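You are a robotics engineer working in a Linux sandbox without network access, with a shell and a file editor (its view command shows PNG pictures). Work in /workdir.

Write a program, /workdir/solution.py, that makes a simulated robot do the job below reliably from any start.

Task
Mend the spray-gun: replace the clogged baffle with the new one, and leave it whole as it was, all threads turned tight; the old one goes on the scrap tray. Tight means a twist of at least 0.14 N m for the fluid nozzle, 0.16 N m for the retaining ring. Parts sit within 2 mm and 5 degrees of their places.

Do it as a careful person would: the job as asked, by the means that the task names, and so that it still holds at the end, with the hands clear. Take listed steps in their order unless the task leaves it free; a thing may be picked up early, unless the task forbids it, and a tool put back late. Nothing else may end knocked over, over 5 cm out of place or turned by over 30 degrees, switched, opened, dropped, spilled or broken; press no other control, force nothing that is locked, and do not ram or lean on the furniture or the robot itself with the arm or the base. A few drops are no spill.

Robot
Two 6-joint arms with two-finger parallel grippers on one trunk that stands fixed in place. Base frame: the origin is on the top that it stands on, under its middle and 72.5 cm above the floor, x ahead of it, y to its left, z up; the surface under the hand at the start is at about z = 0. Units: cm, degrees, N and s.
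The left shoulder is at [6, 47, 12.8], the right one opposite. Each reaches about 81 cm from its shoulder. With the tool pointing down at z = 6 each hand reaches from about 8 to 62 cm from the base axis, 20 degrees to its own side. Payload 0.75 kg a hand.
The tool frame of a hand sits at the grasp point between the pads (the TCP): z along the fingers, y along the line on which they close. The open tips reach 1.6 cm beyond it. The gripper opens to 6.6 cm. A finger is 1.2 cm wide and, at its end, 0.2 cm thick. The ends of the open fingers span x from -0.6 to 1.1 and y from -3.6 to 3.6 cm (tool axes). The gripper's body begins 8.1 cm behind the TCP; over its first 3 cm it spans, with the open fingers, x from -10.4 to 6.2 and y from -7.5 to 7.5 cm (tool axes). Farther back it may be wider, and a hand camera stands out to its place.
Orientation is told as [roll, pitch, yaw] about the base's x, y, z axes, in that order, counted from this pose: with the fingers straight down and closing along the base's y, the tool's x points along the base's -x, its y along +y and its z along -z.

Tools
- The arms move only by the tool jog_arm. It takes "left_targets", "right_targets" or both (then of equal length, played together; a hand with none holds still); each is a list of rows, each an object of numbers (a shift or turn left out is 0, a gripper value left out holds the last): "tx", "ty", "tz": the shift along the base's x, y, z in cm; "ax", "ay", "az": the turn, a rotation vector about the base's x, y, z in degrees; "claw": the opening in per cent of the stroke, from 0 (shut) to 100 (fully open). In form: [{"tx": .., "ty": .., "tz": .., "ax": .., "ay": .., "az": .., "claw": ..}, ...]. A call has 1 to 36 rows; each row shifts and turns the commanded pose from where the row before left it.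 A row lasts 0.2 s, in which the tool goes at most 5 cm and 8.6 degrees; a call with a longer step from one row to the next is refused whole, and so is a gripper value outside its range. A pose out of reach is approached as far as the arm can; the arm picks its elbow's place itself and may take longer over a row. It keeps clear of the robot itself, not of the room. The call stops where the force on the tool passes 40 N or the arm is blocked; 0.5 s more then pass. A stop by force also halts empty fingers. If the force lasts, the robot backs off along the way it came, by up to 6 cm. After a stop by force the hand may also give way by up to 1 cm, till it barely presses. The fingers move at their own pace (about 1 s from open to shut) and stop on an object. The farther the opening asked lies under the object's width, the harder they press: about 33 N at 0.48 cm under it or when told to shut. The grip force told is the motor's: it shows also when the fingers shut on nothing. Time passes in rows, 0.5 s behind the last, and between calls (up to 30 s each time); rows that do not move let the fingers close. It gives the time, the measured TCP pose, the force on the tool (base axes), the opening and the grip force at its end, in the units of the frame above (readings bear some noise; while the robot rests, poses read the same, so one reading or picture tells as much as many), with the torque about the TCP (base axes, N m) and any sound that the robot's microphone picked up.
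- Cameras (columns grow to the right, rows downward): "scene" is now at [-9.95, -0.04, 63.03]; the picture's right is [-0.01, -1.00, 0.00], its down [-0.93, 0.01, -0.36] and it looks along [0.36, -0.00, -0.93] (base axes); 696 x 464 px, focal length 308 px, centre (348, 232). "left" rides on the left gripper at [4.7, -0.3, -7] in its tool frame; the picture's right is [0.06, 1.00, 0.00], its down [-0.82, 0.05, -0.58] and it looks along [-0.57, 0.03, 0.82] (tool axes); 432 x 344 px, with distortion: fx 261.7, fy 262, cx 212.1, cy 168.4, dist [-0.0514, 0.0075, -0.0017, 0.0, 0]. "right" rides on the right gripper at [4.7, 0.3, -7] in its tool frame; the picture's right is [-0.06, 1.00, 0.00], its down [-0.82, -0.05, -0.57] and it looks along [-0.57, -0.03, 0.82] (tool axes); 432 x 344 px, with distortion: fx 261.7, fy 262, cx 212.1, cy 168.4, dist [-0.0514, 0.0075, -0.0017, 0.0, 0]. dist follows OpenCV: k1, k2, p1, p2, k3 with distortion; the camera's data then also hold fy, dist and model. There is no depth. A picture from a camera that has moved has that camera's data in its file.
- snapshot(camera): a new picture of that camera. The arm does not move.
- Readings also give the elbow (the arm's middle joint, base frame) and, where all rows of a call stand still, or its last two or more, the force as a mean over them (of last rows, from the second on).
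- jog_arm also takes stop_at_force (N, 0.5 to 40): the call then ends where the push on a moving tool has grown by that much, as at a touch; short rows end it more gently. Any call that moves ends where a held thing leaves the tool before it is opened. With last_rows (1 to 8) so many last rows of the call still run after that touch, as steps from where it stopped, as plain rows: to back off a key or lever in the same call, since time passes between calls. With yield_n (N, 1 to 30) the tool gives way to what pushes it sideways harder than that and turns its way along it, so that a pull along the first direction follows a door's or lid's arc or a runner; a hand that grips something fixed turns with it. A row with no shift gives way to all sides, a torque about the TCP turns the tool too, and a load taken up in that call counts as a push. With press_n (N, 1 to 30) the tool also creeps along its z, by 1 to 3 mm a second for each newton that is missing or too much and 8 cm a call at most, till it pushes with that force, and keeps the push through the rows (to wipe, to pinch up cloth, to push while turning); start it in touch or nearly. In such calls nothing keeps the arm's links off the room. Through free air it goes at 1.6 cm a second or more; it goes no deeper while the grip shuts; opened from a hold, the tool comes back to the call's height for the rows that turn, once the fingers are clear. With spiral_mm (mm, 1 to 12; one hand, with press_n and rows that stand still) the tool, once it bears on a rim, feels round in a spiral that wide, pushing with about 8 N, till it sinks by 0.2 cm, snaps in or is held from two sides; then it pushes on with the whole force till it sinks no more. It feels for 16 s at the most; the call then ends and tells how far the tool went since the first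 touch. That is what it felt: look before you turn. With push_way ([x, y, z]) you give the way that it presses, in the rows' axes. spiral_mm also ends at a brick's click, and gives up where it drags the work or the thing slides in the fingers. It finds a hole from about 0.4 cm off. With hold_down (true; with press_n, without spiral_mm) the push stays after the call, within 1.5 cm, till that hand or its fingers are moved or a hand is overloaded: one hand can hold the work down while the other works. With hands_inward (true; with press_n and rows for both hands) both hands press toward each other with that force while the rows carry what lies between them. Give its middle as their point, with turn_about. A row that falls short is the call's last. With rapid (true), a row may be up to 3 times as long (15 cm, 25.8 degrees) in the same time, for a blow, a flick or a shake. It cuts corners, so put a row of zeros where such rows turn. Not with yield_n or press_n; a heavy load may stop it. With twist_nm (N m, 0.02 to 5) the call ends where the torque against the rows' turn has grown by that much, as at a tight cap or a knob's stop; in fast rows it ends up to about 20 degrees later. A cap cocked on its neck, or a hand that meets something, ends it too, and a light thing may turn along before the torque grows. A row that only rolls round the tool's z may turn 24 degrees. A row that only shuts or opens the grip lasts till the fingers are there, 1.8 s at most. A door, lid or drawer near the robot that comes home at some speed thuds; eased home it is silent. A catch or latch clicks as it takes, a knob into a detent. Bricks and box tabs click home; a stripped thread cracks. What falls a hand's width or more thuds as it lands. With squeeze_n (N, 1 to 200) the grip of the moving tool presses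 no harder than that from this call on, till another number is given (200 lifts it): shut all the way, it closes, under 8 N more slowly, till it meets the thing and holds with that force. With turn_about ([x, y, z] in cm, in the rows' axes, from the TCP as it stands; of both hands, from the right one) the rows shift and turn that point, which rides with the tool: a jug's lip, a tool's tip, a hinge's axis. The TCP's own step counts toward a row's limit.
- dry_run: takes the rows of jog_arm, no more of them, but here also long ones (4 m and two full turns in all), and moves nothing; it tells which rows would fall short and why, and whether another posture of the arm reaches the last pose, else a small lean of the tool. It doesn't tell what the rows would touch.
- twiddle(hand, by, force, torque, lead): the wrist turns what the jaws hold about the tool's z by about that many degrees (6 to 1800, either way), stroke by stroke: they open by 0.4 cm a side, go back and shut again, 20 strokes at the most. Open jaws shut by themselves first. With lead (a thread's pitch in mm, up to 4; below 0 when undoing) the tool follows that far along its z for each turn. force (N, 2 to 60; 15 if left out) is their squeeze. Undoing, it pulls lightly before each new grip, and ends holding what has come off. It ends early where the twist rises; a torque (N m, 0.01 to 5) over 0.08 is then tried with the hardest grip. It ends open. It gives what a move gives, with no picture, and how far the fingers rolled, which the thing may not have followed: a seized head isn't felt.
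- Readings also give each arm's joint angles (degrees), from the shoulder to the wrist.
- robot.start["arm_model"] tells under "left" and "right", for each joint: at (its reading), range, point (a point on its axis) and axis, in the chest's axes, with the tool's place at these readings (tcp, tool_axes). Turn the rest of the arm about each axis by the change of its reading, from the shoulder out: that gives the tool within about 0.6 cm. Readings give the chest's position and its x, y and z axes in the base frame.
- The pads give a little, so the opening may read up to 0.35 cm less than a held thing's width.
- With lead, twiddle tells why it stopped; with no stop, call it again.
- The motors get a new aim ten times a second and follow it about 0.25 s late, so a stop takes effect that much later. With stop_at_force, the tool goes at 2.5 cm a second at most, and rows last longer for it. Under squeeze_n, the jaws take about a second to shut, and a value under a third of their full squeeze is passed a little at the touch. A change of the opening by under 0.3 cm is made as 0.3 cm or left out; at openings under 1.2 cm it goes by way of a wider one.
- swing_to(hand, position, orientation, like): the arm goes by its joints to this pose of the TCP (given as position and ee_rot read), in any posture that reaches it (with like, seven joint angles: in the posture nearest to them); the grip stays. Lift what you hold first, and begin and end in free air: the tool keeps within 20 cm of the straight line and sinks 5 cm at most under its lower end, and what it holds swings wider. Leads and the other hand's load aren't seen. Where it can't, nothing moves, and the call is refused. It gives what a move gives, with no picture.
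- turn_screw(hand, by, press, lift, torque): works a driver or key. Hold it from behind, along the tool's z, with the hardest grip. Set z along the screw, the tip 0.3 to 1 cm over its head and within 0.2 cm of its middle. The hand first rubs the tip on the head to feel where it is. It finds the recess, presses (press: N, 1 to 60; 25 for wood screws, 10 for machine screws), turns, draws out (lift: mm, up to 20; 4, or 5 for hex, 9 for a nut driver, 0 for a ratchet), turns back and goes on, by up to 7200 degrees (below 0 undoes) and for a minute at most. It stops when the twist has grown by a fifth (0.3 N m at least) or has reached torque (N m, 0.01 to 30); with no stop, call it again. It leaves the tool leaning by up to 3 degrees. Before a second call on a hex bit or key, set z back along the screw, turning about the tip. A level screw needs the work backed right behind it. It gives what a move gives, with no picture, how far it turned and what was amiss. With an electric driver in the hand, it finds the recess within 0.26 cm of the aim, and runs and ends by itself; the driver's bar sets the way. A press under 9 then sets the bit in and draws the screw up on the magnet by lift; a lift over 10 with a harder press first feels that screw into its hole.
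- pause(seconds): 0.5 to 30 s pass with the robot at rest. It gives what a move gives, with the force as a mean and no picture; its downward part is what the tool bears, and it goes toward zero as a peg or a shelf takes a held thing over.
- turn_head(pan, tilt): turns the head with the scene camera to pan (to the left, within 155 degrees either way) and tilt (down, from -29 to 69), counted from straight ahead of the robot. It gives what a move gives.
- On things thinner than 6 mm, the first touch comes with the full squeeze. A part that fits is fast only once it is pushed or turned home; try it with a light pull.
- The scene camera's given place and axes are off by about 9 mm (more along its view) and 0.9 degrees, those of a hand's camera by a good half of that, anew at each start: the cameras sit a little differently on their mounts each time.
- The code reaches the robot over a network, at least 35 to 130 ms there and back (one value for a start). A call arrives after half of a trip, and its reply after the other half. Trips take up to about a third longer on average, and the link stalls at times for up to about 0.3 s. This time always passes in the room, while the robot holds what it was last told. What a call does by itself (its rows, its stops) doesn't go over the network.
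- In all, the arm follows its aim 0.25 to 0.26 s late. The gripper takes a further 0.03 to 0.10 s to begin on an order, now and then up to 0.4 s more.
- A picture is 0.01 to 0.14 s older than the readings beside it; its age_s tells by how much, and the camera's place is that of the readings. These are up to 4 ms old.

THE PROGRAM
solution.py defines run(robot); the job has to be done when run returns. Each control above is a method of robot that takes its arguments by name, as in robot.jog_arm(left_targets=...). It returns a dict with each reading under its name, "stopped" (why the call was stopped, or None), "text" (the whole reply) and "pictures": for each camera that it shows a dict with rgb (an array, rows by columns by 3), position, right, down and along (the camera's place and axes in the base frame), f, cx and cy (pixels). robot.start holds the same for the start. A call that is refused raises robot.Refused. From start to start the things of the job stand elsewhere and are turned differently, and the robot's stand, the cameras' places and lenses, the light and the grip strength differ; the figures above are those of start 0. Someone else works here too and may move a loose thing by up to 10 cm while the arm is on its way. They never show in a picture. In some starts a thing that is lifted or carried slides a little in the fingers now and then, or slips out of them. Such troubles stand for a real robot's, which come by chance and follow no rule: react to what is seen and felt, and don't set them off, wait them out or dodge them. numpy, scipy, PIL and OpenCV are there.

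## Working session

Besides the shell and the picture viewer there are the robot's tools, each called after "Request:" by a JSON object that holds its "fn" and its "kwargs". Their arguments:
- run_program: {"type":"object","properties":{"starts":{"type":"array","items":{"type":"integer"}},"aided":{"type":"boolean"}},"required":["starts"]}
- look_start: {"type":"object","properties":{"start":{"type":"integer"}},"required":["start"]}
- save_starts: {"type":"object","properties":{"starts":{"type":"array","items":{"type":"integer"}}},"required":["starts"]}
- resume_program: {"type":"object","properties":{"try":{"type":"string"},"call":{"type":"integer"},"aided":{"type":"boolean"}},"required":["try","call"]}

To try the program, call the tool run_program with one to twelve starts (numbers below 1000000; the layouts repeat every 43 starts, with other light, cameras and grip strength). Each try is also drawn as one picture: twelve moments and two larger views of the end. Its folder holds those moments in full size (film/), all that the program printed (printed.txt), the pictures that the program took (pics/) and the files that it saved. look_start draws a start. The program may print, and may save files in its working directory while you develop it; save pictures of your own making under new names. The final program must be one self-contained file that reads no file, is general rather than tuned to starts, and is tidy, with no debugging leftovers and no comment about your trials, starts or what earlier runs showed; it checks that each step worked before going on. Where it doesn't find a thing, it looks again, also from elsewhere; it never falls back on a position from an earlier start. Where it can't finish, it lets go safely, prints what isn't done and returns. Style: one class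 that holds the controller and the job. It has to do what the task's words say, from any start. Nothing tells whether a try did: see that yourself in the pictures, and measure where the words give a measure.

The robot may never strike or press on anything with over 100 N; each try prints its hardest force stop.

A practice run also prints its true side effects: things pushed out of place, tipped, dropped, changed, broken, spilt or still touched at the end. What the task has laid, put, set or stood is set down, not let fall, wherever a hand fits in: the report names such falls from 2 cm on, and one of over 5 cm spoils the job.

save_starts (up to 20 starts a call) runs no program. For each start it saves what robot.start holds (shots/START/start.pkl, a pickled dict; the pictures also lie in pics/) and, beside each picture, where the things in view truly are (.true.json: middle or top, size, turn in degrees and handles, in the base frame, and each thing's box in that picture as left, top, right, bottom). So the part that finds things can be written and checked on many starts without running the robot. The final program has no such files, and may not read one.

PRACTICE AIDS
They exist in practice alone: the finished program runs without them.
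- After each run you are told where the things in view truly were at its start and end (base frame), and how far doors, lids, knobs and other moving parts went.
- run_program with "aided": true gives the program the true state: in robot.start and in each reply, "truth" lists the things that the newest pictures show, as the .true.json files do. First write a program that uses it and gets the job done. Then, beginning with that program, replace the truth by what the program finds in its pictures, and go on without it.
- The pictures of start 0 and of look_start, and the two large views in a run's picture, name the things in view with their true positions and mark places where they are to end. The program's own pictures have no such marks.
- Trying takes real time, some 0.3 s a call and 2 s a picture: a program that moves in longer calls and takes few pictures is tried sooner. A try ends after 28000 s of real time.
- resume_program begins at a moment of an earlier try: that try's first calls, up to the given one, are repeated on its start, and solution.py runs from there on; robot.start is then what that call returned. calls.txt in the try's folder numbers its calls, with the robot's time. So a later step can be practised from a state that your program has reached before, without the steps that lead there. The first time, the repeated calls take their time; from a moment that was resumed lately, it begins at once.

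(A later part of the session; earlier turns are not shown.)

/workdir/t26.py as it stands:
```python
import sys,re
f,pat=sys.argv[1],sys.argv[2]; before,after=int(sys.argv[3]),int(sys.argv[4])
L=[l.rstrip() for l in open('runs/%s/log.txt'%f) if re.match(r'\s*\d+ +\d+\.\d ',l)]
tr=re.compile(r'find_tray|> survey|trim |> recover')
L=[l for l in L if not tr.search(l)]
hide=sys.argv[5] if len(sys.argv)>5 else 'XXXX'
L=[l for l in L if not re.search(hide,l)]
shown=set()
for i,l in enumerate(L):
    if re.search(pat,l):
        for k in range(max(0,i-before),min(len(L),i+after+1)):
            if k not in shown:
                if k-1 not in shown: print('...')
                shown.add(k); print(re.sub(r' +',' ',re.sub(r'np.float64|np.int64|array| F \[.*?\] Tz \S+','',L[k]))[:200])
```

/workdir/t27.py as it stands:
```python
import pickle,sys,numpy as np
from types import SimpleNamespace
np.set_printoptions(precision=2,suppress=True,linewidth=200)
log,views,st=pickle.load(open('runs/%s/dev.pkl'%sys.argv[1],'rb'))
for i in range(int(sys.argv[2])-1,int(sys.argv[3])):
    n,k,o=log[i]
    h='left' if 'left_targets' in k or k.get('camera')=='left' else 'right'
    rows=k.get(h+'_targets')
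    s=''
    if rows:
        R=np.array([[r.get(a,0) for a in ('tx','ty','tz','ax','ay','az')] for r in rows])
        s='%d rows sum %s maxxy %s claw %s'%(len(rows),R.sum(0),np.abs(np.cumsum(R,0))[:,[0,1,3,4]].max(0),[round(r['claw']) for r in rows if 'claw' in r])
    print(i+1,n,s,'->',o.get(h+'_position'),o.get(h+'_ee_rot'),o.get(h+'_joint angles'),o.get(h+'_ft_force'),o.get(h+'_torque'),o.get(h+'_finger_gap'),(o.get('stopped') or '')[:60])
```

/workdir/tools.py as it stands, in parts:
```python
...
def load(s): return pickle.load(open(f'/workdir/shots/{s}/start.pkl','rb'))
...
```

```bash
cd /workdir; python3 t26.py 022_start135 'DROP|ERROR' 5 6 'scene (new|ret|air|seal|clog)' | cut -c1-190 | tail -90
```

```text
...
 169 287.2 let_go -> None p [-0.02 0.08 16.27] zax [-0.86 0.94] yaw 79.5 gap 3.54 0.0
 172 294.4 close_on fluid nozzle [ 0. 0. 14.12] -> None p [-0.04 -0.22 16.13] zax [-0. -0.05] yaw -100.2 gap 1.95 32.2
 173 300.1 turn -100 80 -> None p [ 0.04 0.14 16.18] zax [-0.35 0.33] yaw 79.8 gap 1.95 32.0
 175 301.6 comes_free -> True p [-0.06 0.31 16.74] zax [-0.68 0.8 ] yaw 79.6 gap 1.95 31.8
 177 304.4 ! jog_arm {'heard': 'thud'}
 181 309.8 !! DROP fluid nozzle [-0.1 0.39 21.54] ['clogged baffle', 'seal ring'] 0.0 true [-9.3 42.6] 0.00 yaw 179.0 tilt 0
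 181 309.8 !! ERROR the arm was stopped: the held thing left the tool
 183 311.8 let_go -> None p [-0.12 0.55 21.56] zax [-1.23 1.96] yaw 78.8 gap 3.59 0.0
 183 311.8 > take_off fluid nozzle
 184 318.4 travel [-0.04 -0.22 20. ] 3.66 -> None p [-0.02 0.09 20.67] zax [-0.81 1.32] yaw -100.3 gap 3.59 0.1
 187 321.6 sink_to [-0.04 -0.22 16.34] -> None p [-0.19 -0.22 16.44] zax [ 0.11 -0.08] yaw -100.1 gap 3.59 0.0
 192 326.7 let_go -> None p [-0.04 -0.4 16.15] zax [ 0.32 -0.62] yaw -99.9 gap 3.51 0.1
 192 326.7 !! ERROR the fingers didn't get the fluid nozzle
 193 328.7 > search fluid nozzle
 194 332.9 travel [-3.7 38.8 30. ] -> None p [-4.05 38.78 30.61] zax [ 1.56 -0.72] yaw -0.5 gap 3.51 0.0
 196 334.0 locate 26 scene fluid nozzle [0.53, 0.52, 0.49] (([-10.25, 42.87, -0.09]), -91, 90) true [-9.3 42.6] 0.00 yaw 179.0 tilt 0
 197 337.8 > take_off seal ring
 198 341.8 travel [ 0. -0.22 20. ] 4.6 -> None p [ 0.49 -0.11 19.36] zax [-0.53 1.3 ] yaw -89.8 gap 4.63 0.2
 201 345.1 sink_to [ 0. -0.22 15.05] -> None p [-0.07 -0.21 15.22] zax [ 0. -0.11] yaw -90.1 gap 4.63 0.1
...
 252 410.9 travel [-13.32 -20.25 12.01] -> None p [-13.43 -20.12 12.56] zax [ 9.35 16.39] yaw 60.4 gap 3.2 32.1
 253 410.9 hold 40 clogged baffle [0.84, 0.85] in hand [ 0.11 -0.02 2.09] ax [-17.97 -0.34] gap 3.2 est [-13.11 -19.62 10.55] yaw -20.7 true [-13.4 -19.9] 10.60 yaw -109.0 tilt 1
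 253 410.9 > set_down [-12.63 -19.49 0.4 ] 60
 254 410.9 hold 41 clogged baffle [0.84, 0.85] in hand [ 0.1 -0.02 2.1 ] ax [-17.9 -0.17] gap 3.2 est [-13.11 -19.62 10.54] yaw -20.2 true [-13.4 -19.9] 10.50 yaw -109.0 tilt 1
 256 416.3 hold 42 clogged baffle [0.85, 0.85] in hand [ 0.1 -0.02 2.1 ] ax [-17.97 -0.35] gap 3.2 est [-12.69 -19.38 3.02] yaw -21.3 true [-13. -19.7] 3.10 yaw -110.0 tilt 1
 261 423.3 !! DROP clogged baffle [-12.99 -19.93 3.75] [] 0.0 true [-14.8 -19.1] 0.40 yaw -105.0 tilt 0
 261 423.3 !! ERROR the fingers met something
 263 425.6 let_go -> None p [-12.87 -20. 3.7 ] zax [ 9.39 15.59] yaw 59.7 gap 4.84 0.0
 265 431.6 travel [ -3.7 -49.2 30. ] -> None p [ -3.79 -49.16 29.72] zax [-0.16 0.04] yaw -0.4 gap 4.84 0.0
 266 431.6 locate 43 scene fluid nozzle [0.63, 0.57, 0.55] (([-9.81, 43.42, 0.06]), 0, 0) true [-9.3 42.6] 0.00 yaw 179.0 tilt 0
 266 431.6 > pick_up new baffle
 266 431.6 best_grasp new baffle -> ((-30.0), 0) p [-3.46 38.56 30.34] zax [ 0.2 -0.12] yaw -0.1 gap 4.47 0.0
 267 438.9 travel [-0.13 15.89 10. ] 5.2 -> None p [-0.28 15.98 9.97] zax [-0.07 0.14] yaw -29.8 gap 5.17 0.1
...
 270 441.3 locate 45 left new baffle [0.73] (([-0.46, 15.62, -0.05]), 22, 0) true [-0.2 15.7] 0.00 yaw 67.0 tilt 0
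 271 443.3 sink_to [-0.27 15.51 2.5 ] -> None p [-0.31 15.55 2.6 ] zax [-0.04 -0.15] yaw -30.3 gap 5.17 0.0
 272 443.3 locate 46 left new baffle [0.7] (([-0.47, 15.61, -0.07]), 22, 0) true [-0.2 15.7] 0.00 yaw 67.0 tilt 0
 276 447.2 lower [-0.28 15.5 1.93] -> False p [-0.34 15.55 1.9 ] zax [-0.34 0.32] yaw -29.8 gap 5.17 0.1
 278 449.2 close_on new baffle [-0.47 15.61 -0.07] -> None p [-0.33 15.55 1.92] zax [-0.29 0.41] yaw -29.9 gap 3.25 31.9
 283 456.3 !! DROP new baffle [-0.31 15.58 7.18] [] 0.0 true [-0.5 15.5] 0.00 yaw 69.0 tilt 0
 283 456.3 !! ERROR the arm was stopped: the held thing left the tool
 285 458.6 let_go -> None p [-0.27 15.39 7.73] zax [ 0.67 -0.38] yaw -29.7 gap 4.81 0.2
 286 460.0 > search new baffle
 287 463.4 travel [-3.7 38.8 30. ] -> None p [-3.73 38.48 30.63] zax [ 1.32 -0.81] yaw 0.1 gap 4.81 0.0
 289 464.5 locate 47 scene fluid nozzle [0.62, 0.57, 0.55] (([-9.8 , 43.4 , 0.06]), 0, 0) true [-9.3 42.6] 0.00 yaw 179.0 tilt 0
 291 469.2 locate 48 scene fluid nozzle [0.59, 0.49, 0.47] (([-9.79, 43.47, -0. ]), 0, 0) true [-9.3 42.6] 0.00 yaw 179.0 tilt 0
 291 469.2 > pick_up new baffle
...
 388 586.6 locate 66 left fluid nozzle [0.52, 0.52, 0.37] (([-9.74, 42.61, 0.12]), -96, 0) true [-9.3 42.6] 0.00 yaw 179.0 tilt 0
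 389 590.4 sink_to [-9.4 42.81 3. ] -> None p [-8.36 43.52 6.22] zax [-32.92 -18.79] yaw -150.1 gap 3.98 0.0
 390 590.4 locate 67 left fluid nozzle [0.58, 0.58, 0.36] (([-9.72, 42.6 , 0.1 ]), -98, 0) true [-9.3 42.6] 0.00 yaw 179.0 tilt 0
 405 605.3 lower [-9.38 42.79 2.43] -> True p [-8.45 43.44 6.19] zax [-32.76 -18.92] yaw -149.9 gap 3.95 0.0
 409 609.5 let_go -> None p [-6.91 43.54 6.37] zax [-31.81 -20.57] yaw -149.2 gap 3.59 0.0
 409 609.5 !! ERROR the fingers didn't get the fluid nozzle
 412 612.1 locate 68 scene fluid nozzle [0.51, 0.5, 0.46] (([-10.26, 42.86, -0.09]), -121, 90) true [-9.3 42.6] 0.00 yaw 179.0 tilt 0
 412 612.1 > pick_up fluid nozzle
 412 612.1 best_grasp fluid nozzle -> ((0.0), -15) p [-5. 42.74 9.15] zax [-29.7 -23.96] yaw -148.3 gap 3.59 0.1
 414 623.5 travel [-7.13 42.6 9.93] 3.96 -> None p [-5.87 45.42 8.61] zax [-13.31 9.86] yaw -1.2 gap 4.0 0.1
 415 623.5 locate 69 left fluid nozzle [0.86, 0.85, 0.52] (([-9.83, 42.61, 0.05]), -101, 0) true [-9.3 42.6] 0.00 yaw 179.0 tilt 0
 417 628.4 locate 70 left fluid nozzle [0.82, 0.81, 0.54] (([-9.82, 42.56, 0.03]), -104, 0) true [-9.3 42.6] 0.00 yaw 179.0 tilt 0
 418 632.2 sink_to [-9.3 42.56 2.68] -> None p [-8.47 45.46 6.99] zax [-14.46 8.11] yaw 4.9 gap 4.0 0.1
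 419 632.2 locate 71 left fluid nozzle [0.82, 0.81, 0.5] (([-9.8 , 42.53, 0.07]), -104, 0) true [-9.3 42.6] 0.00 yaw 179.0 tilt 0
 431 648.5 ! jog_arm {'stopped': 'stopped in row 11 (left hand): the force on the tool passed its limit at 109 N (the readings are from after the stop); the commanded pose is now the measure
 431 648.5 !! ERROR the arm was stopped: stopped in row 11 (left hand): the force on the tool passed its limit at 109 N (the readings are from after the stop); the commanded pose is now the 
 434 650.5 locate 72 scene fluid nozzle [0.6, 0.55, 0.49] (([-10.27, 42.87, -0.09]), -120, 90) true [-9.3 42.6] 0.00 yaw 179.0 tilt 0
 434 650.5 > pick_up fluid nozzle
 434 650.5 best_grasp fluid nozzle -> ((-150.0), 42) p [-3.89 53.53 2.73] zax [ 39.47 -10.39] yaw 14.5 gap 4.0 0.1
 435 654.6 travel [-4.82 45.4 8.34] 3.96 -> None p [-3.9 53.41 2.68] zax [ 39.44 -10.5 ] yaw 14.6 gap 4.0 0.0
 436 654.6 locate 73 left fluid nozzle [0.0] None true [-9.3 42.6] 0.00 yaw 179.0 tilt 0
 437 655.5 > search fluid nozzle
 439 657.3 ! jog_arm {'stopped': 'stopped in row 2 (left hand): the force on the tool passed its limit at 53 N (the readings are from after the stop); the commanded pose is now the measured 
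 439 657.3 !! ERROR the arm was stopped: stopped in row 2 (left hand): the force on the tool passed its limit at 53 N (the readings are from after the stop); the commanded pose is now the me
 441 658.9 > search fluid nozzle
 442 659.8 travel [-3.7 38.8 30. ] -> None p [-4.14 53.33 2.69] zax [ 39.65 -11.14] yaw 13.6 gap 3.98 0.0
 444 660.8 locate 74 scene fluid nozzle [] None true [-9.3 42.6] 0.00 yaw 179.0 tilt 0
 446 663.7 locate 75 scene fluid nozzle [0.43, 0.4, 0.37] None true [-9.3 42.6] 0.00 yaw 179.0 tilt 0
 448 671.0 locate 76 scene fluid nozzle [] None true [-9.3 42.6] 0.00 yaw 179.0 tilt 0
 450 673.9 locate 77 scene fluid nozzle [] None true [-9.3 42.6] 0.00 yaw 179.0 tilt 0
 454 678.4 locate 78 left fluid nozzle [] None true [-9.3 42.6] 0.00 yaw 179.0 tilt 0
 458 690.1 locate 79 left fluid nozzle [0.5, 0.41, 0.37] (([-9.52, 41.34, -0.3 ]), -1, 0) true [-9.3 42.6] 0.00 yaw 179.0 tilt 0
 458 690.1 !! ERROR there is no clear way
 460 695.7 locate 80 scene fluid nozzle [0.25] None true [-9.3 42.6] 0.00 yaw 179.0 tilt 0
 460 695.7 > pick_up fluid nozzle
 460 695.7 !! ERROR the fluid nozzle can't be reached
 460 695.7 > give_up the fluid nozzle can't be reached
```

View /workdir/runs/022_start135/film.png

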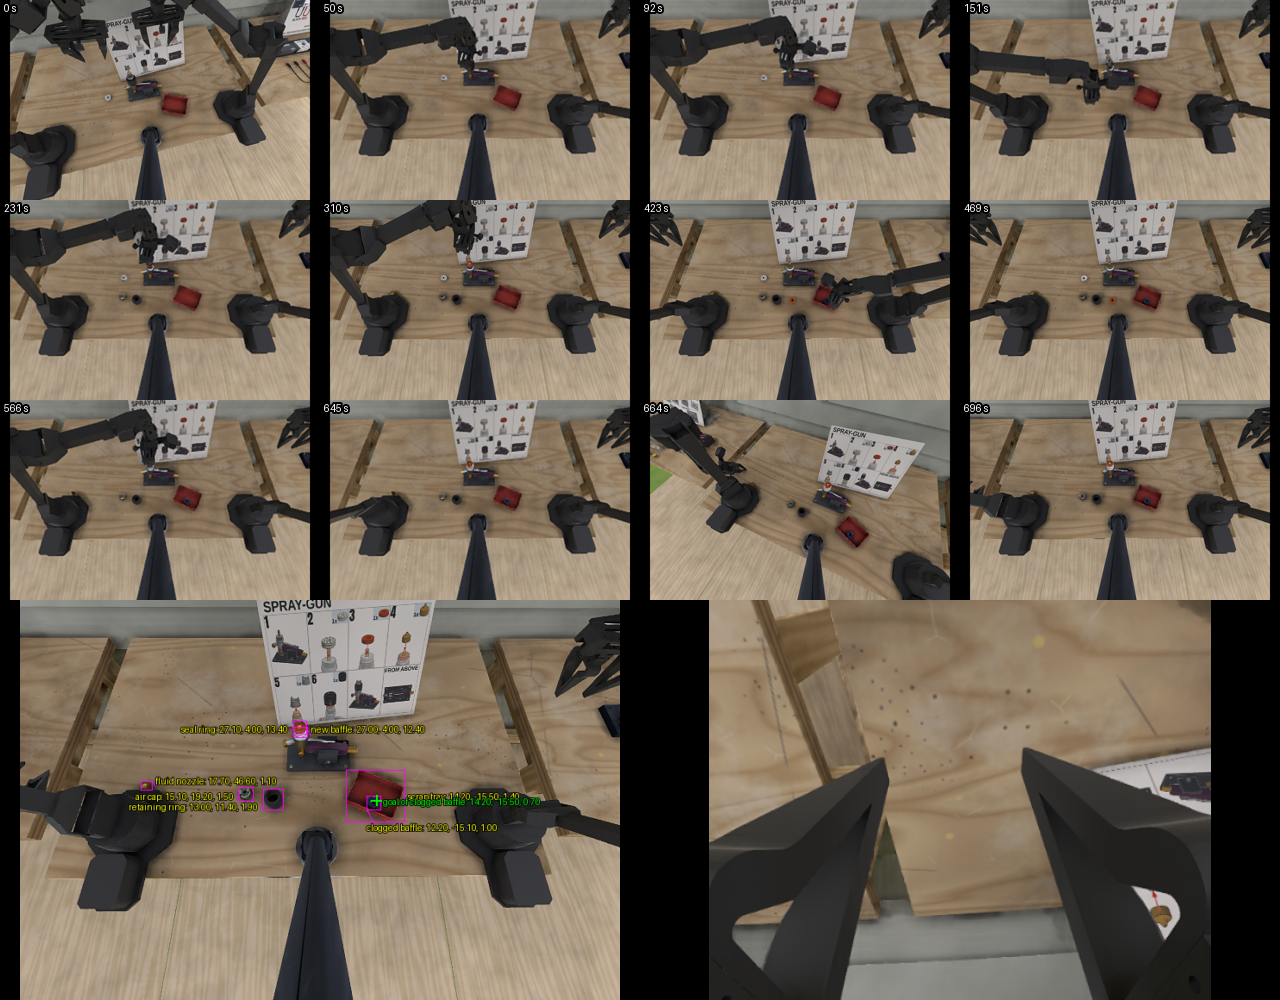

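```bash
cd /workdir && python3 t27.py 022_start135 385 436 | cut -c1-260; python3 - <<'E'
import pickle
log,views,st=pickle.load(open('/workdir/runs/022_start135/dev.pkl','rb'))
for i in (384,388,391,413,434,441):
    o=log[i][2]; print(i+1,[k for k in o if not k.startswith(('left','right','chest','head'))]); print(o['text'][:700]); print()
E
```

```text
385 jog_arm 24 rows sum [ -4.63  45.46 -13.75 -33.84  13.4  -59.39] maxxy [ 4.66 45.68 34.27 13.4 ] claw [60] -> [22.57, 49.36, 8.75] [2.0, -42.4, -149.5] [-19.4, 1.0, 0.0, 128.8, 9.4, 91.7, -171.5] [0.5, -0.3, 2.0] [-0.11, 0.1, 0.02] 3.98 
386 snapshot  -> None None None None None None 
387 jog_arm 6 rows sum [-4.07 -3.1  -2.91  0.69 -1.91  1.55] maxxy [4.07 3.1  0.7  1.91] claw [] -> [19.29, 47.07, 6.33] [1.7, -41.7, -148.5] [-17.2, -2.2, 0.0, 138.7, 11.2, 84.0, -170.4] [4.7, 1.3, -1.1] [-0.03, 0.15, -0.09] 3.98 
388 snapshot  -> None None None None None None 
389 jog_arm 7 rows sum [-1.16 -0.67 -3.41 -0.71  1.9   0.15] maxxy [1.16 0.67 0.71 1.9 ] claw [] -> [19.32, 47.04, 6.27] [1.9, -41.6, -148.3] [-17.3, -2.3, 0.0, 138.9, 11.4, 83.7, -170.4] [2.2, 1.6, -0.6] [-0.05, 0.16, -0.03] 3.98 
390 snapshot  -> None None None None None None 
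391 jog_arm 1 rows sum [-1.13 -0.45 -1.71  0.01  0.29 -0.21] maxxy [1.13 0.45 0.01 0.29] claw [] -> [19.28, 47.01, 6.26] [1.9, -41.6, -148.3] [-17.3, -2.3, 0.0, 139.0, 11.5, 83.7, -170.4] [3.6, 0.4, 0.0] [-0.08, 0.14, -0.04] 3.98 
392 jog_arm 1 rows sum [-0.96 -0.32 -1.33  0.24  0.26 -0.09] maxxy [0.96 0.32 0.24 0.26] claw [] -> [19.27, 47.0, 6.26] [1.9, -41.6, -148.3] [-17.3, -2.3, 0.0, 139.0, 11.5, 83.7, -170.4] [3.6, -0.8, -0.2] [0.0, 0.11, -0.03] 3.98 
393 jog_arm 1 rows sum [-0.97 -0.27 -1.13  0.34  0.25 -0.13] maxxy [0.97 0.27 0.34 0.25] claw [] -> [19.27, 46.99, 6.26] [2.0, -41.6, -148.3] [-17.3, -2.3, 0.0, 139.0, 11.5, 83.7, -170.4] [3.3, 0.2, 0.0] [-0.06, 0.15, -0.05] 3.98 
394 jog_arm 1 rows sum [-1.02 -0.23 -1.02  0.43  0.26 -0.21] maxxy [1.02 0.23 0.43 0.26] claw [] -> [19.27, 46.99, 6.25] [2.0, -41.6, -148.3] [-17.3, -2.3, 0.0, 139.1, 11.5, 83.7, -170.4] [3.1, 0.8, -1.3] [-0.04, 0.12, -0.01] 3.98 
395 jog_arm 1 rows sum [-1.06 -0.2  -0.89  0.5   0.28 -0.26] maxxy [1.06 0.2  0.5  0.28] claw [] -> [19.27, 46.99, 6.25] [2.0, -41.6, -148.3] [-17.3, -2.3, 0.0, 139.1, 11.5, 83.6, -170.4] [3.4, 0.5, -1.1] [-0.02, 0.18, -0.01] 3.98 
396 jog_arm 1 rows sum [-1.11 -0.16 -0.78  0.56  0.29 -0.33] maxxy [1.11 0.16 0.56 0.29] claw [] -> [19.24, 46.97, 6.23] [2.0, -41.6, -148.3] [-17.3, -2.4, 0.0, 139.1, 11.5, 83.6, -170.4] [2.8, 0.6, -1.0] [-0.05, 0.15, -0.04] 3.95 
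397 jog_arm 1 rows sum [-1.17 -0.13 -0.69  0.64  0.32 -0.42] maxxy [1.17 0.13 0.64 0.32] claw [] -> [19.24, 46.97, 6.23] [2.0, -41.6, -148.3] [-17.3, -2.4, 0.0, 139.1, 11.6, 83.6, -170.4] [2.9, 0.2, -1.2] [-0.05, 0.07, -0.02] 3.95 
398 jog_arm 1 rows sum [-1.18 -0.08 -0.56  0.67  0.33 -0.5 ] maxxy [1.18 0.08 0.67 0.33] claw [] -> [19.24, 46.96, 6.23] [2.0, -41.6, -148.3] [-17.3, -2.4, 0.0, 139.1, 11.6, 83.6, -170.4] [2.9, 1.2, -1.1] [-0.01, 0.09, -0.05] 3.95 
399 jog_arm 1 rows sum [-1.21 -0.04 -0.44  0.72  0.36 -0.59] maxxy [1.21 0.04 0.72 0.36] claw [] -> [19.24, 46.96, 6.23] [2.0, -41.5, -148.3] [-17.3, -2.4, 0.0, 139.1, 11.6, 83.6, -170.4] [2.2, -0.3, -0.4] [-0.01, 0.08, -0.07] 3.95 
400 jog_arm 1 rows sum [-1.23  0.   -0.33  0.75  0.39 -0.68] maxxy [1.23 0.   0.75 0.39] claw [] -> [19.24, 46.96, 6.23] [2.0, -41.5, -148.3] [-17.3, -2.4, 0.0, 139.1, 11.6, 83.6, -170.4] [3.2, -0.5, -1.0] [0.01, 0.08, -0.07] 3.95 
401 jog_arm 1 rows sum [-1.22  0.04 -0.22  0.77  0.4  -0.77] maxxy [1.22 0.04 0.77 0.4 ] claw [] -> [19.24, 46.96, 6.23] [2.0, -41.5, -148.3] [-17.3, -2.4, 0.0, 139.1, 11.6, 83.6, -170.4] [2.8, -0.5, -0.2] [-0.01, 0.11, -0.06] 3.95 
402 jog_arm 1 rows sum [-1.22  0.09 -0.1   0.8   0.42 -0.87] maxxy [1.22 0.09 0.8  0.42] claw [] -> [19.24, 46.96, 6.23] [2.0, -41.5, -148.3] [-17.3, -2.4, 0.0, 139.1, 11.6, 83.6, -170.4] [2.7, -1.1, -1.0] [0.01, 0.08, -0.05] 3.95 
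403 jog_arm 1 rows sum [-0.24 -0.51  2.33 -0.1  -2.58  0.93] maxxy [0.24 0.51 0.1  2.58] claw [] -> [19.24, 46.96, 6.23] [2.0, -41.5, -148.3] [-17.3, -2.4, 0.0, 139.1, 11.6, 83.6, -170.4] [2.8, -1.0, -4.4] [0.04, -0.14, 0.06] 3.95 
404 jog_arm 1 rows sum [-0.18  0.02 -0.1   0.28  0.09 -0.15] maxxy [0.18 0.02 0.28 0.09] claw [] -> [19.24, 46.96, 6.24] [2.1, -41.5, -148.3] [-17.3, -2.4, 0.0, 139.1, 11.6, 83.6, -170.4] [1.6, -1.9, -2.1] [0.04, -0.17, 0.01] 3.95 
405 jog_arm 1 rows sum [ 0.01  0.05 -0.15  0.12  0.06 -0.07] maxxy [0.01 0.05 0.12 0.06] claw [] -> [19.24, 46.96, 6.24] [2.1, -41.5, -148.3] [-17.3, -2.4, 0.0, 139.1, 11.6, 83.6, -170.4] [3.5, -0.2, -2.0] [0.04, -0.15, 0.0] 3.95 
406 jog_arm 1 rows sum [ 1.08  0.1   0.1  -1.04 -0.1   0.64] maxxy [1.08 0.1  1.04 0.1 ] claw [] -> [20.02, 47.1, 6.52] [2.8, -41.2, -148.4] [-17.6, -2.0, 0.0, 137.6, 12.0, 84.2, -170.5] [-4.7, -1.1, -0.7] [0.11, -0.13, 0.01] 3.98 
407 jog_arm 1 rows sum [0. 0. 0. 0. 0. 0.] maxxy [0. 0. 0. 0.] claw [0] -> [20.1, 47.11, 6.5] [3.3, -41.4, -148.7] [-17.8, -1.7, 0.0, 137.5, 12.1, 84.3, -170.9] [-3.2, -1.0, -1.0] [0.11, -0.06, -0.02] 0.0 
408 jog_arm 1 rows sum [ 0.85 -0.01 -0.04 -0.97 -0.55  0.31] maxxy [0.85 0.01 0.97 0.55] claw [] -> [20.75, 47.07, 6.46] [4.5, -41.4, -149.2] [-17.9, -0.7, 0.0, 136.4, 13.0, 84.3, -171.4] [-4.7, -1.4, -0.3] [0.09, -0.01, 0.0] 0.0 
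409 jog_arm 1 rows sum [0. 0. 0. 0. 0. 0.] maxxy [0. 0. 0. 0.] claw [54] -> [20.8, 47.08, 6.45] [4.6, -41.5, -149.2] [-17.9, -0.5, 0.0, 136.3, 13.1, 84.3, -171.4] [-2.8, -1.8, 0.1] [0.01, 0.0, -0.02] 3.59 
410 jog_arm 5 rows sum [ 0.92 -0.48  2.41 -2.05 -2.08  0.41] maxxy [1.14 0.48 2.05 2.08] claw [] -> [21.69, 46.61, 8.47] [7.9, -41.7, -151.0] [-18.0, -2.5, 0.0, 133.8, 15.2, 88.7, -171.9] [-0.7, 0.2, -5.2] [0.17, -0.16, 0.0] 3.59 
411 jog_arm 2 rows sum [ 0.94 -0.28  0.57 -2.12 -0.83  0.01] maxxy [0.99 0.28 2.12 0.83] claw [] -> [22.74, 46.32, 9.29] [11.0, -41.2, -152.8] [-18.0, -2.5, 0.0, 131.8, 16.9, 90.1, -172.8] [-5.1, -1.4, -1.7] [0.15, -0.14, 0.03] 3.59 
412 snapshot  -> None None None None None None 
413 jog_arm 36 rows sum [ -1.56   2.53  -0.71  30.46  15.79 157.25] maxxy [ 4.84  2.65 30.46 16.  ] claw [60] -> [21.47, 48.8, 9.04] [7.4, 13.3, 3.3] [1.5, -22.7, 0.0, 141.6, -6.5, 75.1, 6.3] [0.8, 0.3, 3.5] [-0.04, 0.16, 0.02] 4.0 
414 jog_arm 1 rows sum [-0.23  0.19 -0.69  0.39 -0.08  0.07] maxxy [0.23 0.19 0.39 0.08] claw [] -> [21.33, 49.0, 8.35] [7.7, 13.1, 3.1] [1.3, -22.3, 0.0, 142.8, -7.0, 73.4, 6.3] [1.1, -0.9, 4.6] [-0.07, 0.14, -0.01] 4.0 
415 snapshot  -> None None None None None None 
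416 jog_arm 5 rows sum [-2.1  -0.19 -1.43 -1.47 -1.39  4.73] maxxy [2.1  0.25 1.84 1.39] claw [] -> [19.21, 48.81, 6.7] [6.6, 13.2, 7.9] [-0.4, -24.4, 0.0, 148.0, -5.2, 70.5, 9.0] [4.8, -1.2, 0.5] [0.06, 0.17, 0.01] 4.0 
417 snapshot  -> None None None None None None 
418 jog_arm 10 rows sum [-1.99  1.97 -0.19  4.44  2.07 -0.92] maxxy [1.99 1.97 4.44 3.01] claw [] -> [18.77, 49.01, 6.74] [7.5, 13.5, 9.3] [-0.7, -25.0, 0.0, 148.4, -5.7, 71.1, 10.2] [3.8, -0.9, -0.6] [-0.07, -0.19, 0.01] 4.0 
419 snapshot  -> None None None None None None 
420 jog_arm 1 rows sum [-2.18  1.56  0.72  2.88 -0.22 -0.26] maxxy [2.18 1.56 2.88 0.22] claw [] -> [18.61, 49.12, 6.72] [7.9, 13.6, 10.0] [-0.7, -25.1, 0.0, 148.6, -5.9, 71.4, 10.9] [5.6, 1.0, -1.0] [-0.06, -0.18, -0.02] 4.0 
421 jog_arm 1 rows sum [-1.47  1.42  1.    2.84  0.16 -1.67] maxxy [1.47 1.42 2.84 0.16] claw [] -> [18.59, 49.12, 6.71] [7.9, 13.7, 10.0] [-0.7, -25.2, 0.0, 148.6, -5.9, 71.4, 10.9] [5.7, 1.0, -0.4] [-0.07, -0.18, -0.04] 4.0 
422 jog_arm 1 rows sum [-1.16  1.27  1.2   2.69  0.41 -1.97] maxxy [1.16 1.27 2.69 0.41] claw [] -> [18.57, 49.12, 6.7] [7.9, 13.7, 10.0] [-0.7, -25.2, 0.0, 148.7, -5.9, 71.4, 10.9] [5.6, 1.0, -1.3] [-0.05, -0.13, 0.0] 4.0 
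423 jog_arm 1 rows sum [-0.96  1.19  1.42  2.65  0.68 -2.31] maxxy [0.96 1.19 2.65 0.68] claw [] -> [18.55, 49.12, 6.71] [7.9, 13.7, 10.0] [-0.7, -25.2, 0.0, 148.7, -5.9, 71.4, 10.9] [4.2, 1.3, -1.1] [-0.04, -0.12, -0.03] 4.0 
424 jog_arm 1 rows sum [-0.78  1.12  1.65  2.58  0.96 -2.66] maxxy [0.78 1.12 2.58 0.96] claw [] -> [18.53, 49.12, 6.7] [7.9, 13.7, 10.0] [-0.7, -25.2, 0.0, 148.7, -5.9, 71.4, 10.9] [6.0, 0.8, -1.2] [-0.07, -0.13, 0.0] 4.0 
425 jog_arm 1 rows sum [-0.56  1.03  1.85  2.44  1.24 -3.01] maxxy [0.56 1.03 2.44 1.24] claw [] -> [18.51, 49.12, 6.7] [7.9, 13.8, 10.0] [-0.7, -25.2, 0.0, 148.7, -5.9, 71.4, 10.9] [4.7, -0.4, -2.1] [-0.05, -0.12, 0.0] 4.0 
426 jog_arm 1 rows sum [-0.32  0.94  2.02  2.25  1.5  -3.35] maxxy [0.32 0.94 2.25 1.5 ] claw [] -> [17.86, 50.09, 8.32] [10.4, 15.3, 7.6] [-0.7, -27.5, 0.0, 147.2, -8.7, 76.9, 8.7] [2.0, -0.5, -5.1] [-0.05, -0.2, 0.06] 4.0 
427 jog_arm 2 rows sum [-0.13  2.17  4.88  5.19  0.87 -5.66] maxxy [0.13 2.17 5.19 0.87] claw [] -> [17.84, 50.16, 8.64] [10.6, 15.3, 7.6] [-0.7, -27.9, 0.0, 146.9, -8.9, 77.5, 8.6] [1.2, 0.3, -4.4] [-0.08, -0.19, 0.07] 4.0 
428 jog_arm 1 rows sum [ 1.45  1.61  4.3   4.05  1.94 -7.02] maxxy [1.45 1.61 4.05 1.94] claw [] -> [19.35, 51.97, 12.82] [14.7, 16.9, 1.4] [-0.1, -28.1, 0.0, 139.1, -14.4, 86.4, 2.2] [-0.6, -0.2, -4.4] [-0.06, -0.15, -0.01] 4.0 
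429 jog_arm 3 rows sum [ 0.71  3.31 10.62  8.92 -2.87 -7.54] maxxy [0.71 3.31 8.92 2.87] claw [] -> [20.41, 55.22, 23.31] [23.5, 14.7, -4.2] [0.3, -33.4, 0.0, 123.6, -25.0, 101.6, -9.6] [-0.3, 1.1, -3.1] [-0.1, -0.12, -0.04] 4.0 
430 jog_arm 6 rows sum [  5.8   12.81  20.98  16.55 -31.74 -27.32] maxxy [ 5.8  12.81 16.55 31.74] claw [] -> [26.25, 67.82, 44.42] [48.3, -11.4, -31.7] [-43.1, -32.9, 0.0, 90.1, -4.1, 73.7, -70.4] [-1.2, -1.6, -4.7] [-0.11, 0.12, 0.05] 4.0 
431 jog_arm 19 rows sum [  -4.97  -19.93  -89.58 -141.15  -31.55   43.1 ] maxxy [  4.97  19.93 141.15  31.55] claw [] -> [24.18, 58.92, 2.59] [-21.8, -36.8, 21.5] [-70.9, -10.2, 0.0, 160.0, 65.3, 47.0, -110.5] [-1.7, -1.5, 5.8] [0.2, 0.15, 0.12] 3.87 stopped i
432 jog_arm 17 rows sum [ -0.17  -2.62   5.71 -50.06 -21.48  39.2 ] maxxy [ 0.82  4.3  50.47 21.48] claw [] -> [23.89, 58.29, 2.94] [-34.0, -34.1, 38.4] [-75.5, -9.2, 0.0, 162.1, 68.7, 51.2, -104.8] [1.2, 1.8, 2.7] [0.1, 0.18, 0.05] 4.0 
433 jog_arm 10 rows sum [-1.16 -1.84  5.66 -4.76  1.97 -7.33] maxxy [1.19 4.28 6.25 8.33] claw [] -> [23.88, 58.27, 2.94] [-34.0, -34.1, 38.4] [-75.5, -9.2, 0.0, 162.2, 68.7, 51.2, -104.8] [0.4, 1.6, 2.7] [0.1, 0.14, 0.06] 4.0 
434 snapshot  -> None None None None None None 
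435 jog_arm 35 rows sum [ -4.51  -7.42   6.81  20.51 -97.08 -93.25] maxxy [ 4.51  7.42 27.09 97.08] claw [60] -> [23.87, 58.15, 2.89] [-34.2, -33.9, 38.6] [-75.5, -9.2, 0.0, 162.3, 68.7, 51.2, -104.8] [0.6, 0.2, 1.2] [0.1, 0.12, 0.0] 4.0 
436 snapshot  -> None None None None None None 
385 ['stopped', 'text', 'time_s', 'truth']
time_s: 582.2
left_position: [22.57, 49.36, 8.75]
left_ee_rot: [2.0, -42.4, -149.5]
left_ft_force: [0.5, -0.3, 2.0]
left_torque: [-0.11, 0.1, 0.02]
left_finger_gap: 3.98
left_grasp_force: 0.1
left_joint angles: [-19.4, 1.0, 0.0, 128.8, 9.4, 91.7, -171.5]
left_elbow: [12.1, 49.1, 42.69]
right_position: [23.07, -45.22, 29.67]
right_ee_rot: [1.6, -0.2, -3.5]
right_ft_force: [-0.2, -0.3, 0.6]
right_torque: [0.0, 0.0, -0.01]
right_finger_gap: 4.84
right_grasp_force: 0.1
right_joint angles: [4.1, -33.7, 0.0, 107.1, 1.7, 106.3, 8.0]
right_elbow: [-5.7, -47.8, 41.1]
left joints allow a turn about the tool's z of: [0.0, -340.0]
chest position: [-0.0, 0.02, 12.79]
chest axes: [[1.0, 0.0, 0.0], [0.0, 1

389 ['stopped', 'text', 'time_s', 'truth']
time_s: 590.4
left_position: [19.32, 47.04, 6.27]
left_ee_rot: [1.9, -41.6, -148.3]
left_ft_force: [2.2, 1.6, -0.6]
left_torque: [-0.05, 0.16, -0.03]
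left_finger_gap: 3.98
left_grasp_force: 0.0
left_joint angles: [-17.3, -2.3, 0.0, 138.9, 11.4, 83.7, -170.4]
left_elbow: [10.58, 48.4, 43.0]
left hand out of reach, approached as far as the arm can: row 1 (row 1: the arm would meet the robot's body; short by 0.7 cm and 2.0 degrees)
right_position: [23.07, -45.22, 29.67]
right_ee_rot: [1.6, -0.2, -3.5]
right_ft_force: [-0.2, -0.3, -0.3]
right_torque: [-0.01, 0.03, 0.03]
right_finger_gap: 4.84
right_grasp_force: 0.1
right_joint angles: [4.1, -33.7, 0.0, 107.1, 1.7, 106.3, 8.0]
right_elbow: [-5.7,

392 ['stopped', 'text', 'time_s', 'truth']
time_s: 595.0
left_position: [19.27, 47.0, 6.26]
left_ee_rot: [1.9, -41.6, -148.3]
left_ft_force: [3.6, -0.8, -0.2]
left_torque: [0.0, 0.11, -0.03]
left_finger_gap: 3.98
left_grasp_force: 0.1
left_joint angles: [-17.3, -2.3, 0.0, 139.0, 11.5, 83.7, -170.4]
left_elbow: [10.5, 48.39, 43.01]
left hand out of reach, approached as far as the arm can: row 1 (row 1: the arm would meet the robot's body; short by 1.8 cm and 0.0 degrees)
right_position: [23.07, -45.22, 29.67]
right_ee_rot: [1.6, -0.2, -3.5]
right_ft_force: [-0.7, 0.7, -0.2]
right_torque: [-0.01, 0.0, 0.01]
right_finger_gap: 4.84
right_grasp_force: 0.1
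right_joint angles: [4.1, -33.7, 0.0, 107.1, 1.7, 106.3, 8.0]
right_elbow: [-5.7, -4

414 ['stopped', 'text', 'time_s', 'truth']
time_s: 623.5
left_position: [21.33, 49.0, 8.35]
left_ee_rot: [7.7, 13.1, 3.1]
left_ft_force: [1.1, -0.9, 4.6]
left_torque: [-0.07, 0.14, -0.01]
left_finger_gap: 4.0
left_grasp_force: 0.1
left_joint angles: [1.3, -22.3, 0.0, 142.8, -7.0, 73.4, 6.3]
left_elbow: [0.09, 47.1, 42.79]
right_position: [23.07, -45.22, 29.66]
right_ee_rot: [1.6, -0.2, -3.5]
right_ft_force: [0.7, 0.0, 0.6]
right_torque: [0.0, 0.03, -0.01]
right_finger_gap: 4.84
right_grasp_force: 0.1
right_joint angles: [4.1, -33.7, 0.0, 107.1, 1.7, 106.3, 8.0]
right_elbow: [-5.7, -47.8, 41.1]
left joints allow a turn about the tool's z of: [180.0, -160.0]
chest position: [-0.0, 0.02, 12.79]
chest axes: [[1.0, 0.0, 0.0], [0.0, 1.0, 0

435 ['stopped', 'text', 'time_s', 'stops so far', 'truth']
time_s: 654.6
left_position: [23.87, 58.15, 2.89]
left_ee_rot: [-34.2, -33.9, 38.6]
left_ft_force: [0.6, 0.2, 1.2]
left_torque: [0.1, 0.12, 0.0]
left_finger_gap: 4.0
left_grasp_force: 0.0
left_joint angles: [-75.5, -9.2, 0.0, 162.3, 68.7, 51.2, -104.8]
left_elbow: [6.3, 48.08, 43.4]
left hand out of reach, approached as far as the arm can: row 1 (row 1: the arm would meet the robot's body; short by 2.6 cm and 7.0 degrees)
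right_position: [23.07, -45.22, 29.66]
right_ee_rot: [1.6, -0.2, -3.5]
right_ft_force: [-0.1, 0.1, 0.1]
right_torque: [0.04, 0.01, -0.02]
right_finger_gap: 4.84
right_grasp_force: 0.0
right_joint angles: [4.1, -33.7, 0.0, 107.1, 1.7, 106.3, 8.0]
right_elbow: [-5.7, -47.8, 4

442 ['stopped', 'text', 'time_s', 'stops so far', 'truth']
time_s: 659.8
left_position: [23.64, 58.08, 2.9]
left_ee_rot: [-34.6, -34.3, 38.0]
left_ft_force: [3.3, 2.2, -2.7]
left_torque: [0.1, -0.03, -0.07]
left_finger_gap: 3.98
left_grasp_force: 0.0
left_joint angles: [-76.7, -8.7, 0.0, 162.3, 67.9, 52.2, -106.0]
left_elbow: [6.3, 48.31, 43.4]
left hand out of reach, approached as far as the arm can: row 1 (row 1: the arm would meet the robot's body; short by 3.7 cm and 8.0 degrees)
right_position: [23.07, -45.22, 29.66]
right_ee_rot: [1.6, -0.2, -3.5]
right_ft_force: [0.3, 0.4, 0.8]
right_torque: [-0.03, -0.02, -0.01]
right_finger_gap: 4.84
right_grasp_force: 0.1
right_joint angles: [4.1, -33.7, 0.0, 107.1, 1.7, 106.3, 8.0]
right_elbow: [-5.7, -47
```

```bash
cd /workdir && cat > t30.py <<'E'
import pickle,sys,glob,re,collections
K=collections.Counter()
for f in sorted(sum((glob.glob('runs/%s*/dev.pkl'%p) for p in sys.argv[1:]),[])):
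    try: log,views,st=pickle.load(open(f,'rb'))
    except Exception as e: print(f,e); continue
    n=0
    for i,(name,k,o) in enumerate(log):
        for l in o.get('text','').split('\n'):
            key=re.sub(r'[-\d.]+','#',l.split(':')[0])[:70]
            K[key]+=1
            if 'reach' in l or 'short' in l:
                n+=1
                if n<4: print(f,i+1,l[:170])
    if n: print(f,n)
for k,v in K.most_common(): print(v,k)
E
python3 t30.py 017 019 020 021 022; df -h /workdir | tail -1
```

```text
runs/022_start135/dev.pkl 387 left hand out of reach, approached as far as the arm can: row 5 (row 5: the arm would meet the robot's body; short by 0.7 cm and 0.0 degrees)
runs/022_start135/dev.pkl 389 left hand out of reach, approached as far as the arm can: row 1 (row 1: the arm would meet the robot's body; short by 0.7 cm and 2.0 degrees)
runs/022_start135/dev.pkl 391 left hand out of reach, approached as far as the arm can: row 1 (row 1: the arm would meet the robot's body; short by 2.1 cm and 0.0 degrees)
runs/022_start135/dev.pkl 37
31829 time_s
31829 left_position
31829 left_ee_rot
31829 left_ft_force
31829 left_torque
31829 left_finger_gap
31829 left_grasp_force
31829 left_joint angles
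31829 left_elbow
31829 right_position
31829 right_ee_rot
31829 right_ft_force
31829 right_torque
31829 right_finger_gap
31829 right_grasp_force
31829 right_joint angles
31829 right_elbow
31829 chest position
31829 chest axes
31829 head pan, tilt
29175 left joints allow a turn about the tool's z of
7298 taken
4136 left_mean force
4136 right_mean force
1824 right joints allow a turn about the tool's z of
364 stops so far
72 heard
37 left hand out of reach, approached as far as the arm can
23 stopped in row # (left hand)
/dev/vda        252G   11G   71G  13% /
```

```bash
cd /workdir && python3 t26.py 022_start134 'DROP|ERROR' 2 12 'scene (new|air|seal|clog)' | cut -c1-170 | head -120
```

```text
...
 76 144.8 ! jog_arm {'heard': 'thud'}
 77 146.4 ! pause {'heard': 'thud, thud'}
 80 150.2 !! DROP retaining ring [-9.96 11.56 16.61] ['clogged baffle', 'seal ring', 'fluid nozzle', 'air cap'] 0.0 true [-110.4 -86.3] -73.10 yaw 73.0 tilt 91
 80 150.2 !! ERROR the arm was stopped: the held thing left the tool
 82 152.6 let_go -> None p [-9.92 11.25 16.61] zax [-0.16 -0.81] yaw -89.7 gap 6.17 0.0
 82 152.6 > search retaining ring
 83 156.5 travel [11.73 35.51 30. ] -> None p [11.68 35.57 30.15] zax [ 1.15 -0.14] yaw -0.2 gap 6.17 0.0
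 85 157.5 locate 13 scene retaining ring [0.34, 0.34, 0.31] None true [-110.4 -86.3] -73.10 yaw 73.0 tilt 91
 87 165.2 locate 14 scene retaining ring [0.33, 0.31, 0.3] None true [-110.4 -86.3] -73.10 yaw 73.0 tilt 91
 89 173.0 locate 15 scene retaining ring [0.48, 0.46, 0.42] (([ 1.7 , 32.82, -0.02]), -59, 90) true [-110.4 -86.3] -73.10 yaw 73.0 tilt 91
 90 181.6 > take_off air cap
 91 185.7 travel [ 0. -0.22 20. ] 4.56 -> None p [ 0.38 -0.41 19.6 ] zax [0.21 0.26] yaw -89.9 gap 4.55 0.1
 92 185.7 sight 16 True [0.72] change [ 0.03 -0.03 0.05 -0.06 0.05 0.09] at [ 0.41 -0.44 19.65]
 94 187.1 sight 17 True [0.68] change [ 0. 0.01 0.03 -0.04 0.01 -0.03] at [-0.06 -0.31 18.75]
 95 189.8 sink_to [ 0. -0.22 16.65] -> None p [-0.03 -0.24 16.93] zax [ 0.24 -0.15] yaw -90.0 gap 4.55 0.0
 98 192.4 close_on air cap [ 0. 0. 13.8] -> None p [-0.03 -0.2 16.49] zax [ 0.25 -0.35] yaw -90.0 gap 2.9 33.0
...
 171 317.0 free_spot -> (([14., -4., 0.]), -90, 0) p [-0.06 -0.04 21.47] zax [-1.45 0.09] yaw 80.1 gap 1.95 33.1
 172 325.1 ! jog_arm {'heard': 'thud'}
 176 330.3 !! DROP fluid nozzle [ 6.49 -2.02 21.48] ['clogged baffle', 'seal ring'] 0.0 true [8.1 0.6] -1.00 yaw -55.0 tilt 130
 176 330.3 !! ERROR the arm was stopped: the held thing left the tool
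 178 332.2 let_go -> None p [ 6.41 -2.22 21.62] zax [-0.25 0.48] yaw 2.0 gap 3.6 0.1
 178 332.2 > take_off fluid nozzle
 179 336.6 travel [-0.04 -0.22 20. ] 3.66 -> None p [-0.28 -0.56 20.53] zax [-1.03 -0.38] yaw -100.5 gap 3.6 0.0
 182 339.7 sink_to [-0.04 -0.22 16.34] -> None p [-0.1 -0.12 16.4 ] zax [ 0.22 -0.09] yaw -100.3 gap 3.6 0.0
 187 344.2 let_go -> None p [-0.17 -0.23 16.26] zax [ 0.5 -0.24] yaw -100.1 gap 3.5 0.0
 187 344.2 !! ERROR the fingers didn't get the fluid nozzle
 188 346.2 > search fluid nozzle
 189 350.3 travel [11.73 35.51 30. ] -> None p [11.57 35.48 30.02] zax [ 0.03 -0.18] yaw -0.0 gap 3.5 0.0
 191 351.4 locate 28 scene retaining ring [0.37, 0.35, 0.35] None true ?
 191 351.4 locate 28 scene fluid nozzle [0.38, 0.37, 0.35] None true [8.1 0.6] -1.00 yaw -55.0 tilt 130
 193 357.9 locate 29 scene retaining ring [0.29, 0.28, 0.26] None true ?
 193 357.9 locate 29 scene fluid nozzle [0.25, 0.0, 0.0] None true [8.1 0.6] -1.00 yaw -55.0 tilt 130
 195 363.8 locate 30 scene retaining ring [0.46, 0.44, 0.43] (([ 1.75, 32.65, -0.09]), -61, 90) true ?
 195 363.8 locate 30 scene fluid nozzle [0.49, 0.47, 0.46] (([7.18, 0.27, 0.07]), 91, 130) true [8.1 0.6] -1.00 yaw -55.0 tilt 130
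 196 371.5 > take_off seal ring
 197 375.3 travel [ 0. -0.22 20. ] 4.6 -> None p [ 0.33 0.06 19.94] zax [0.11 0.22] yaw -89.8 gap 4.62 0.0
 200 377.9 sink_to [ 0. -0.22 15.05] -> None p [-0.1 -0.31 15.11] zax [-0.2 0.01] yaw -90.5 gap 4.62 0.0
 205 382.0 close_on seal ring [ 0. 0. 13.] -> None p [ 0.03 -0.14 14.89] zax [0.19 0.41] yaw -89.9 gap 2.97 32.7
...
 387 602.7 free_spot [-38 -26 -14 0] -> (([14., 2., 0.]), -90, (-38)) p [7.63 0.99 6.63] zax [-32.13 -11.32] yaw -160.2 gap 1.95 32.6
 388 609.7 travel [14. 1.09 8.03] -> None p [13.93 1. 7.97] zax [-0.01 35.16] yaw -90.1 gap 1.95 33.0
 393 616.4 !! DROP fluid nozzle [13.83 1.12 5.13] ['new baffle', 'seal ring'] 0.0 true [13.9 4.2] -1.00 yaw 16.0 tilt 130
 393 616.4 !! ERROR the fingers met something
 395 618.8 let_go -> None p [13.84 1.05 5.15] zax [-0.37 35.16] yaw -90.0 gap 3.6 0.1
 396 620.6 > search fluid nozzle
 397 624.5 travel [11.73 35.51 30. ] -> None p [11.22 35.56 30.81] zax [1.43 0.23] yaw -0.0 gap 3.6 0.1
 399 625.6 locate 70 scene retaining ring [0.39, 0.36, 0.36] None true ?
 399 625.6 locate 70 scene fluid nozzle [0.56, 0.54, 0.5] (([14.22, 4.17, 0.03]), -60, 130) true [13.9 4.2] -1.00 yaw 16.0 tilt 130
 401 629.9 locate 71 scene retaining ring [0.37, 0.37, 0.37] None true ?
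 401 629.9 locate 71 scene fluid nozzle [0.54, 0.5, 0.46] (([14.22, 4.18, 0.03]), -60, 130) true [13.9 4.2] -1.00 yaw 16.0 tilt 130
 401 629.9 > pick_up fluid nozzle
 401 629.9 best_grasp fluid nozzle -> ((-90.0), 0) p [11.23 35.6 30.95] zax [1.73 0.24] yaw 0.1 gap 3.6 0.0
 402 637.2 travel [14.22 3.95 10. ] 3.96 -> None p [14.6 4.37 9.65] zax [-0.69 0.65] yaw -89.7 gap 3.99 0.0
 403 637.2 locate 72 left fluid nozzle [0.62, 0.62, 0.61] (([13.89, 3.85, -0.05]), 91, 130) true [13.9 4.2] -1.00 yaw 16.0 tilt 130
 404 637.2 locate 73 scene retaining ring [0.38, 0.37, 0.36] None true ?
```

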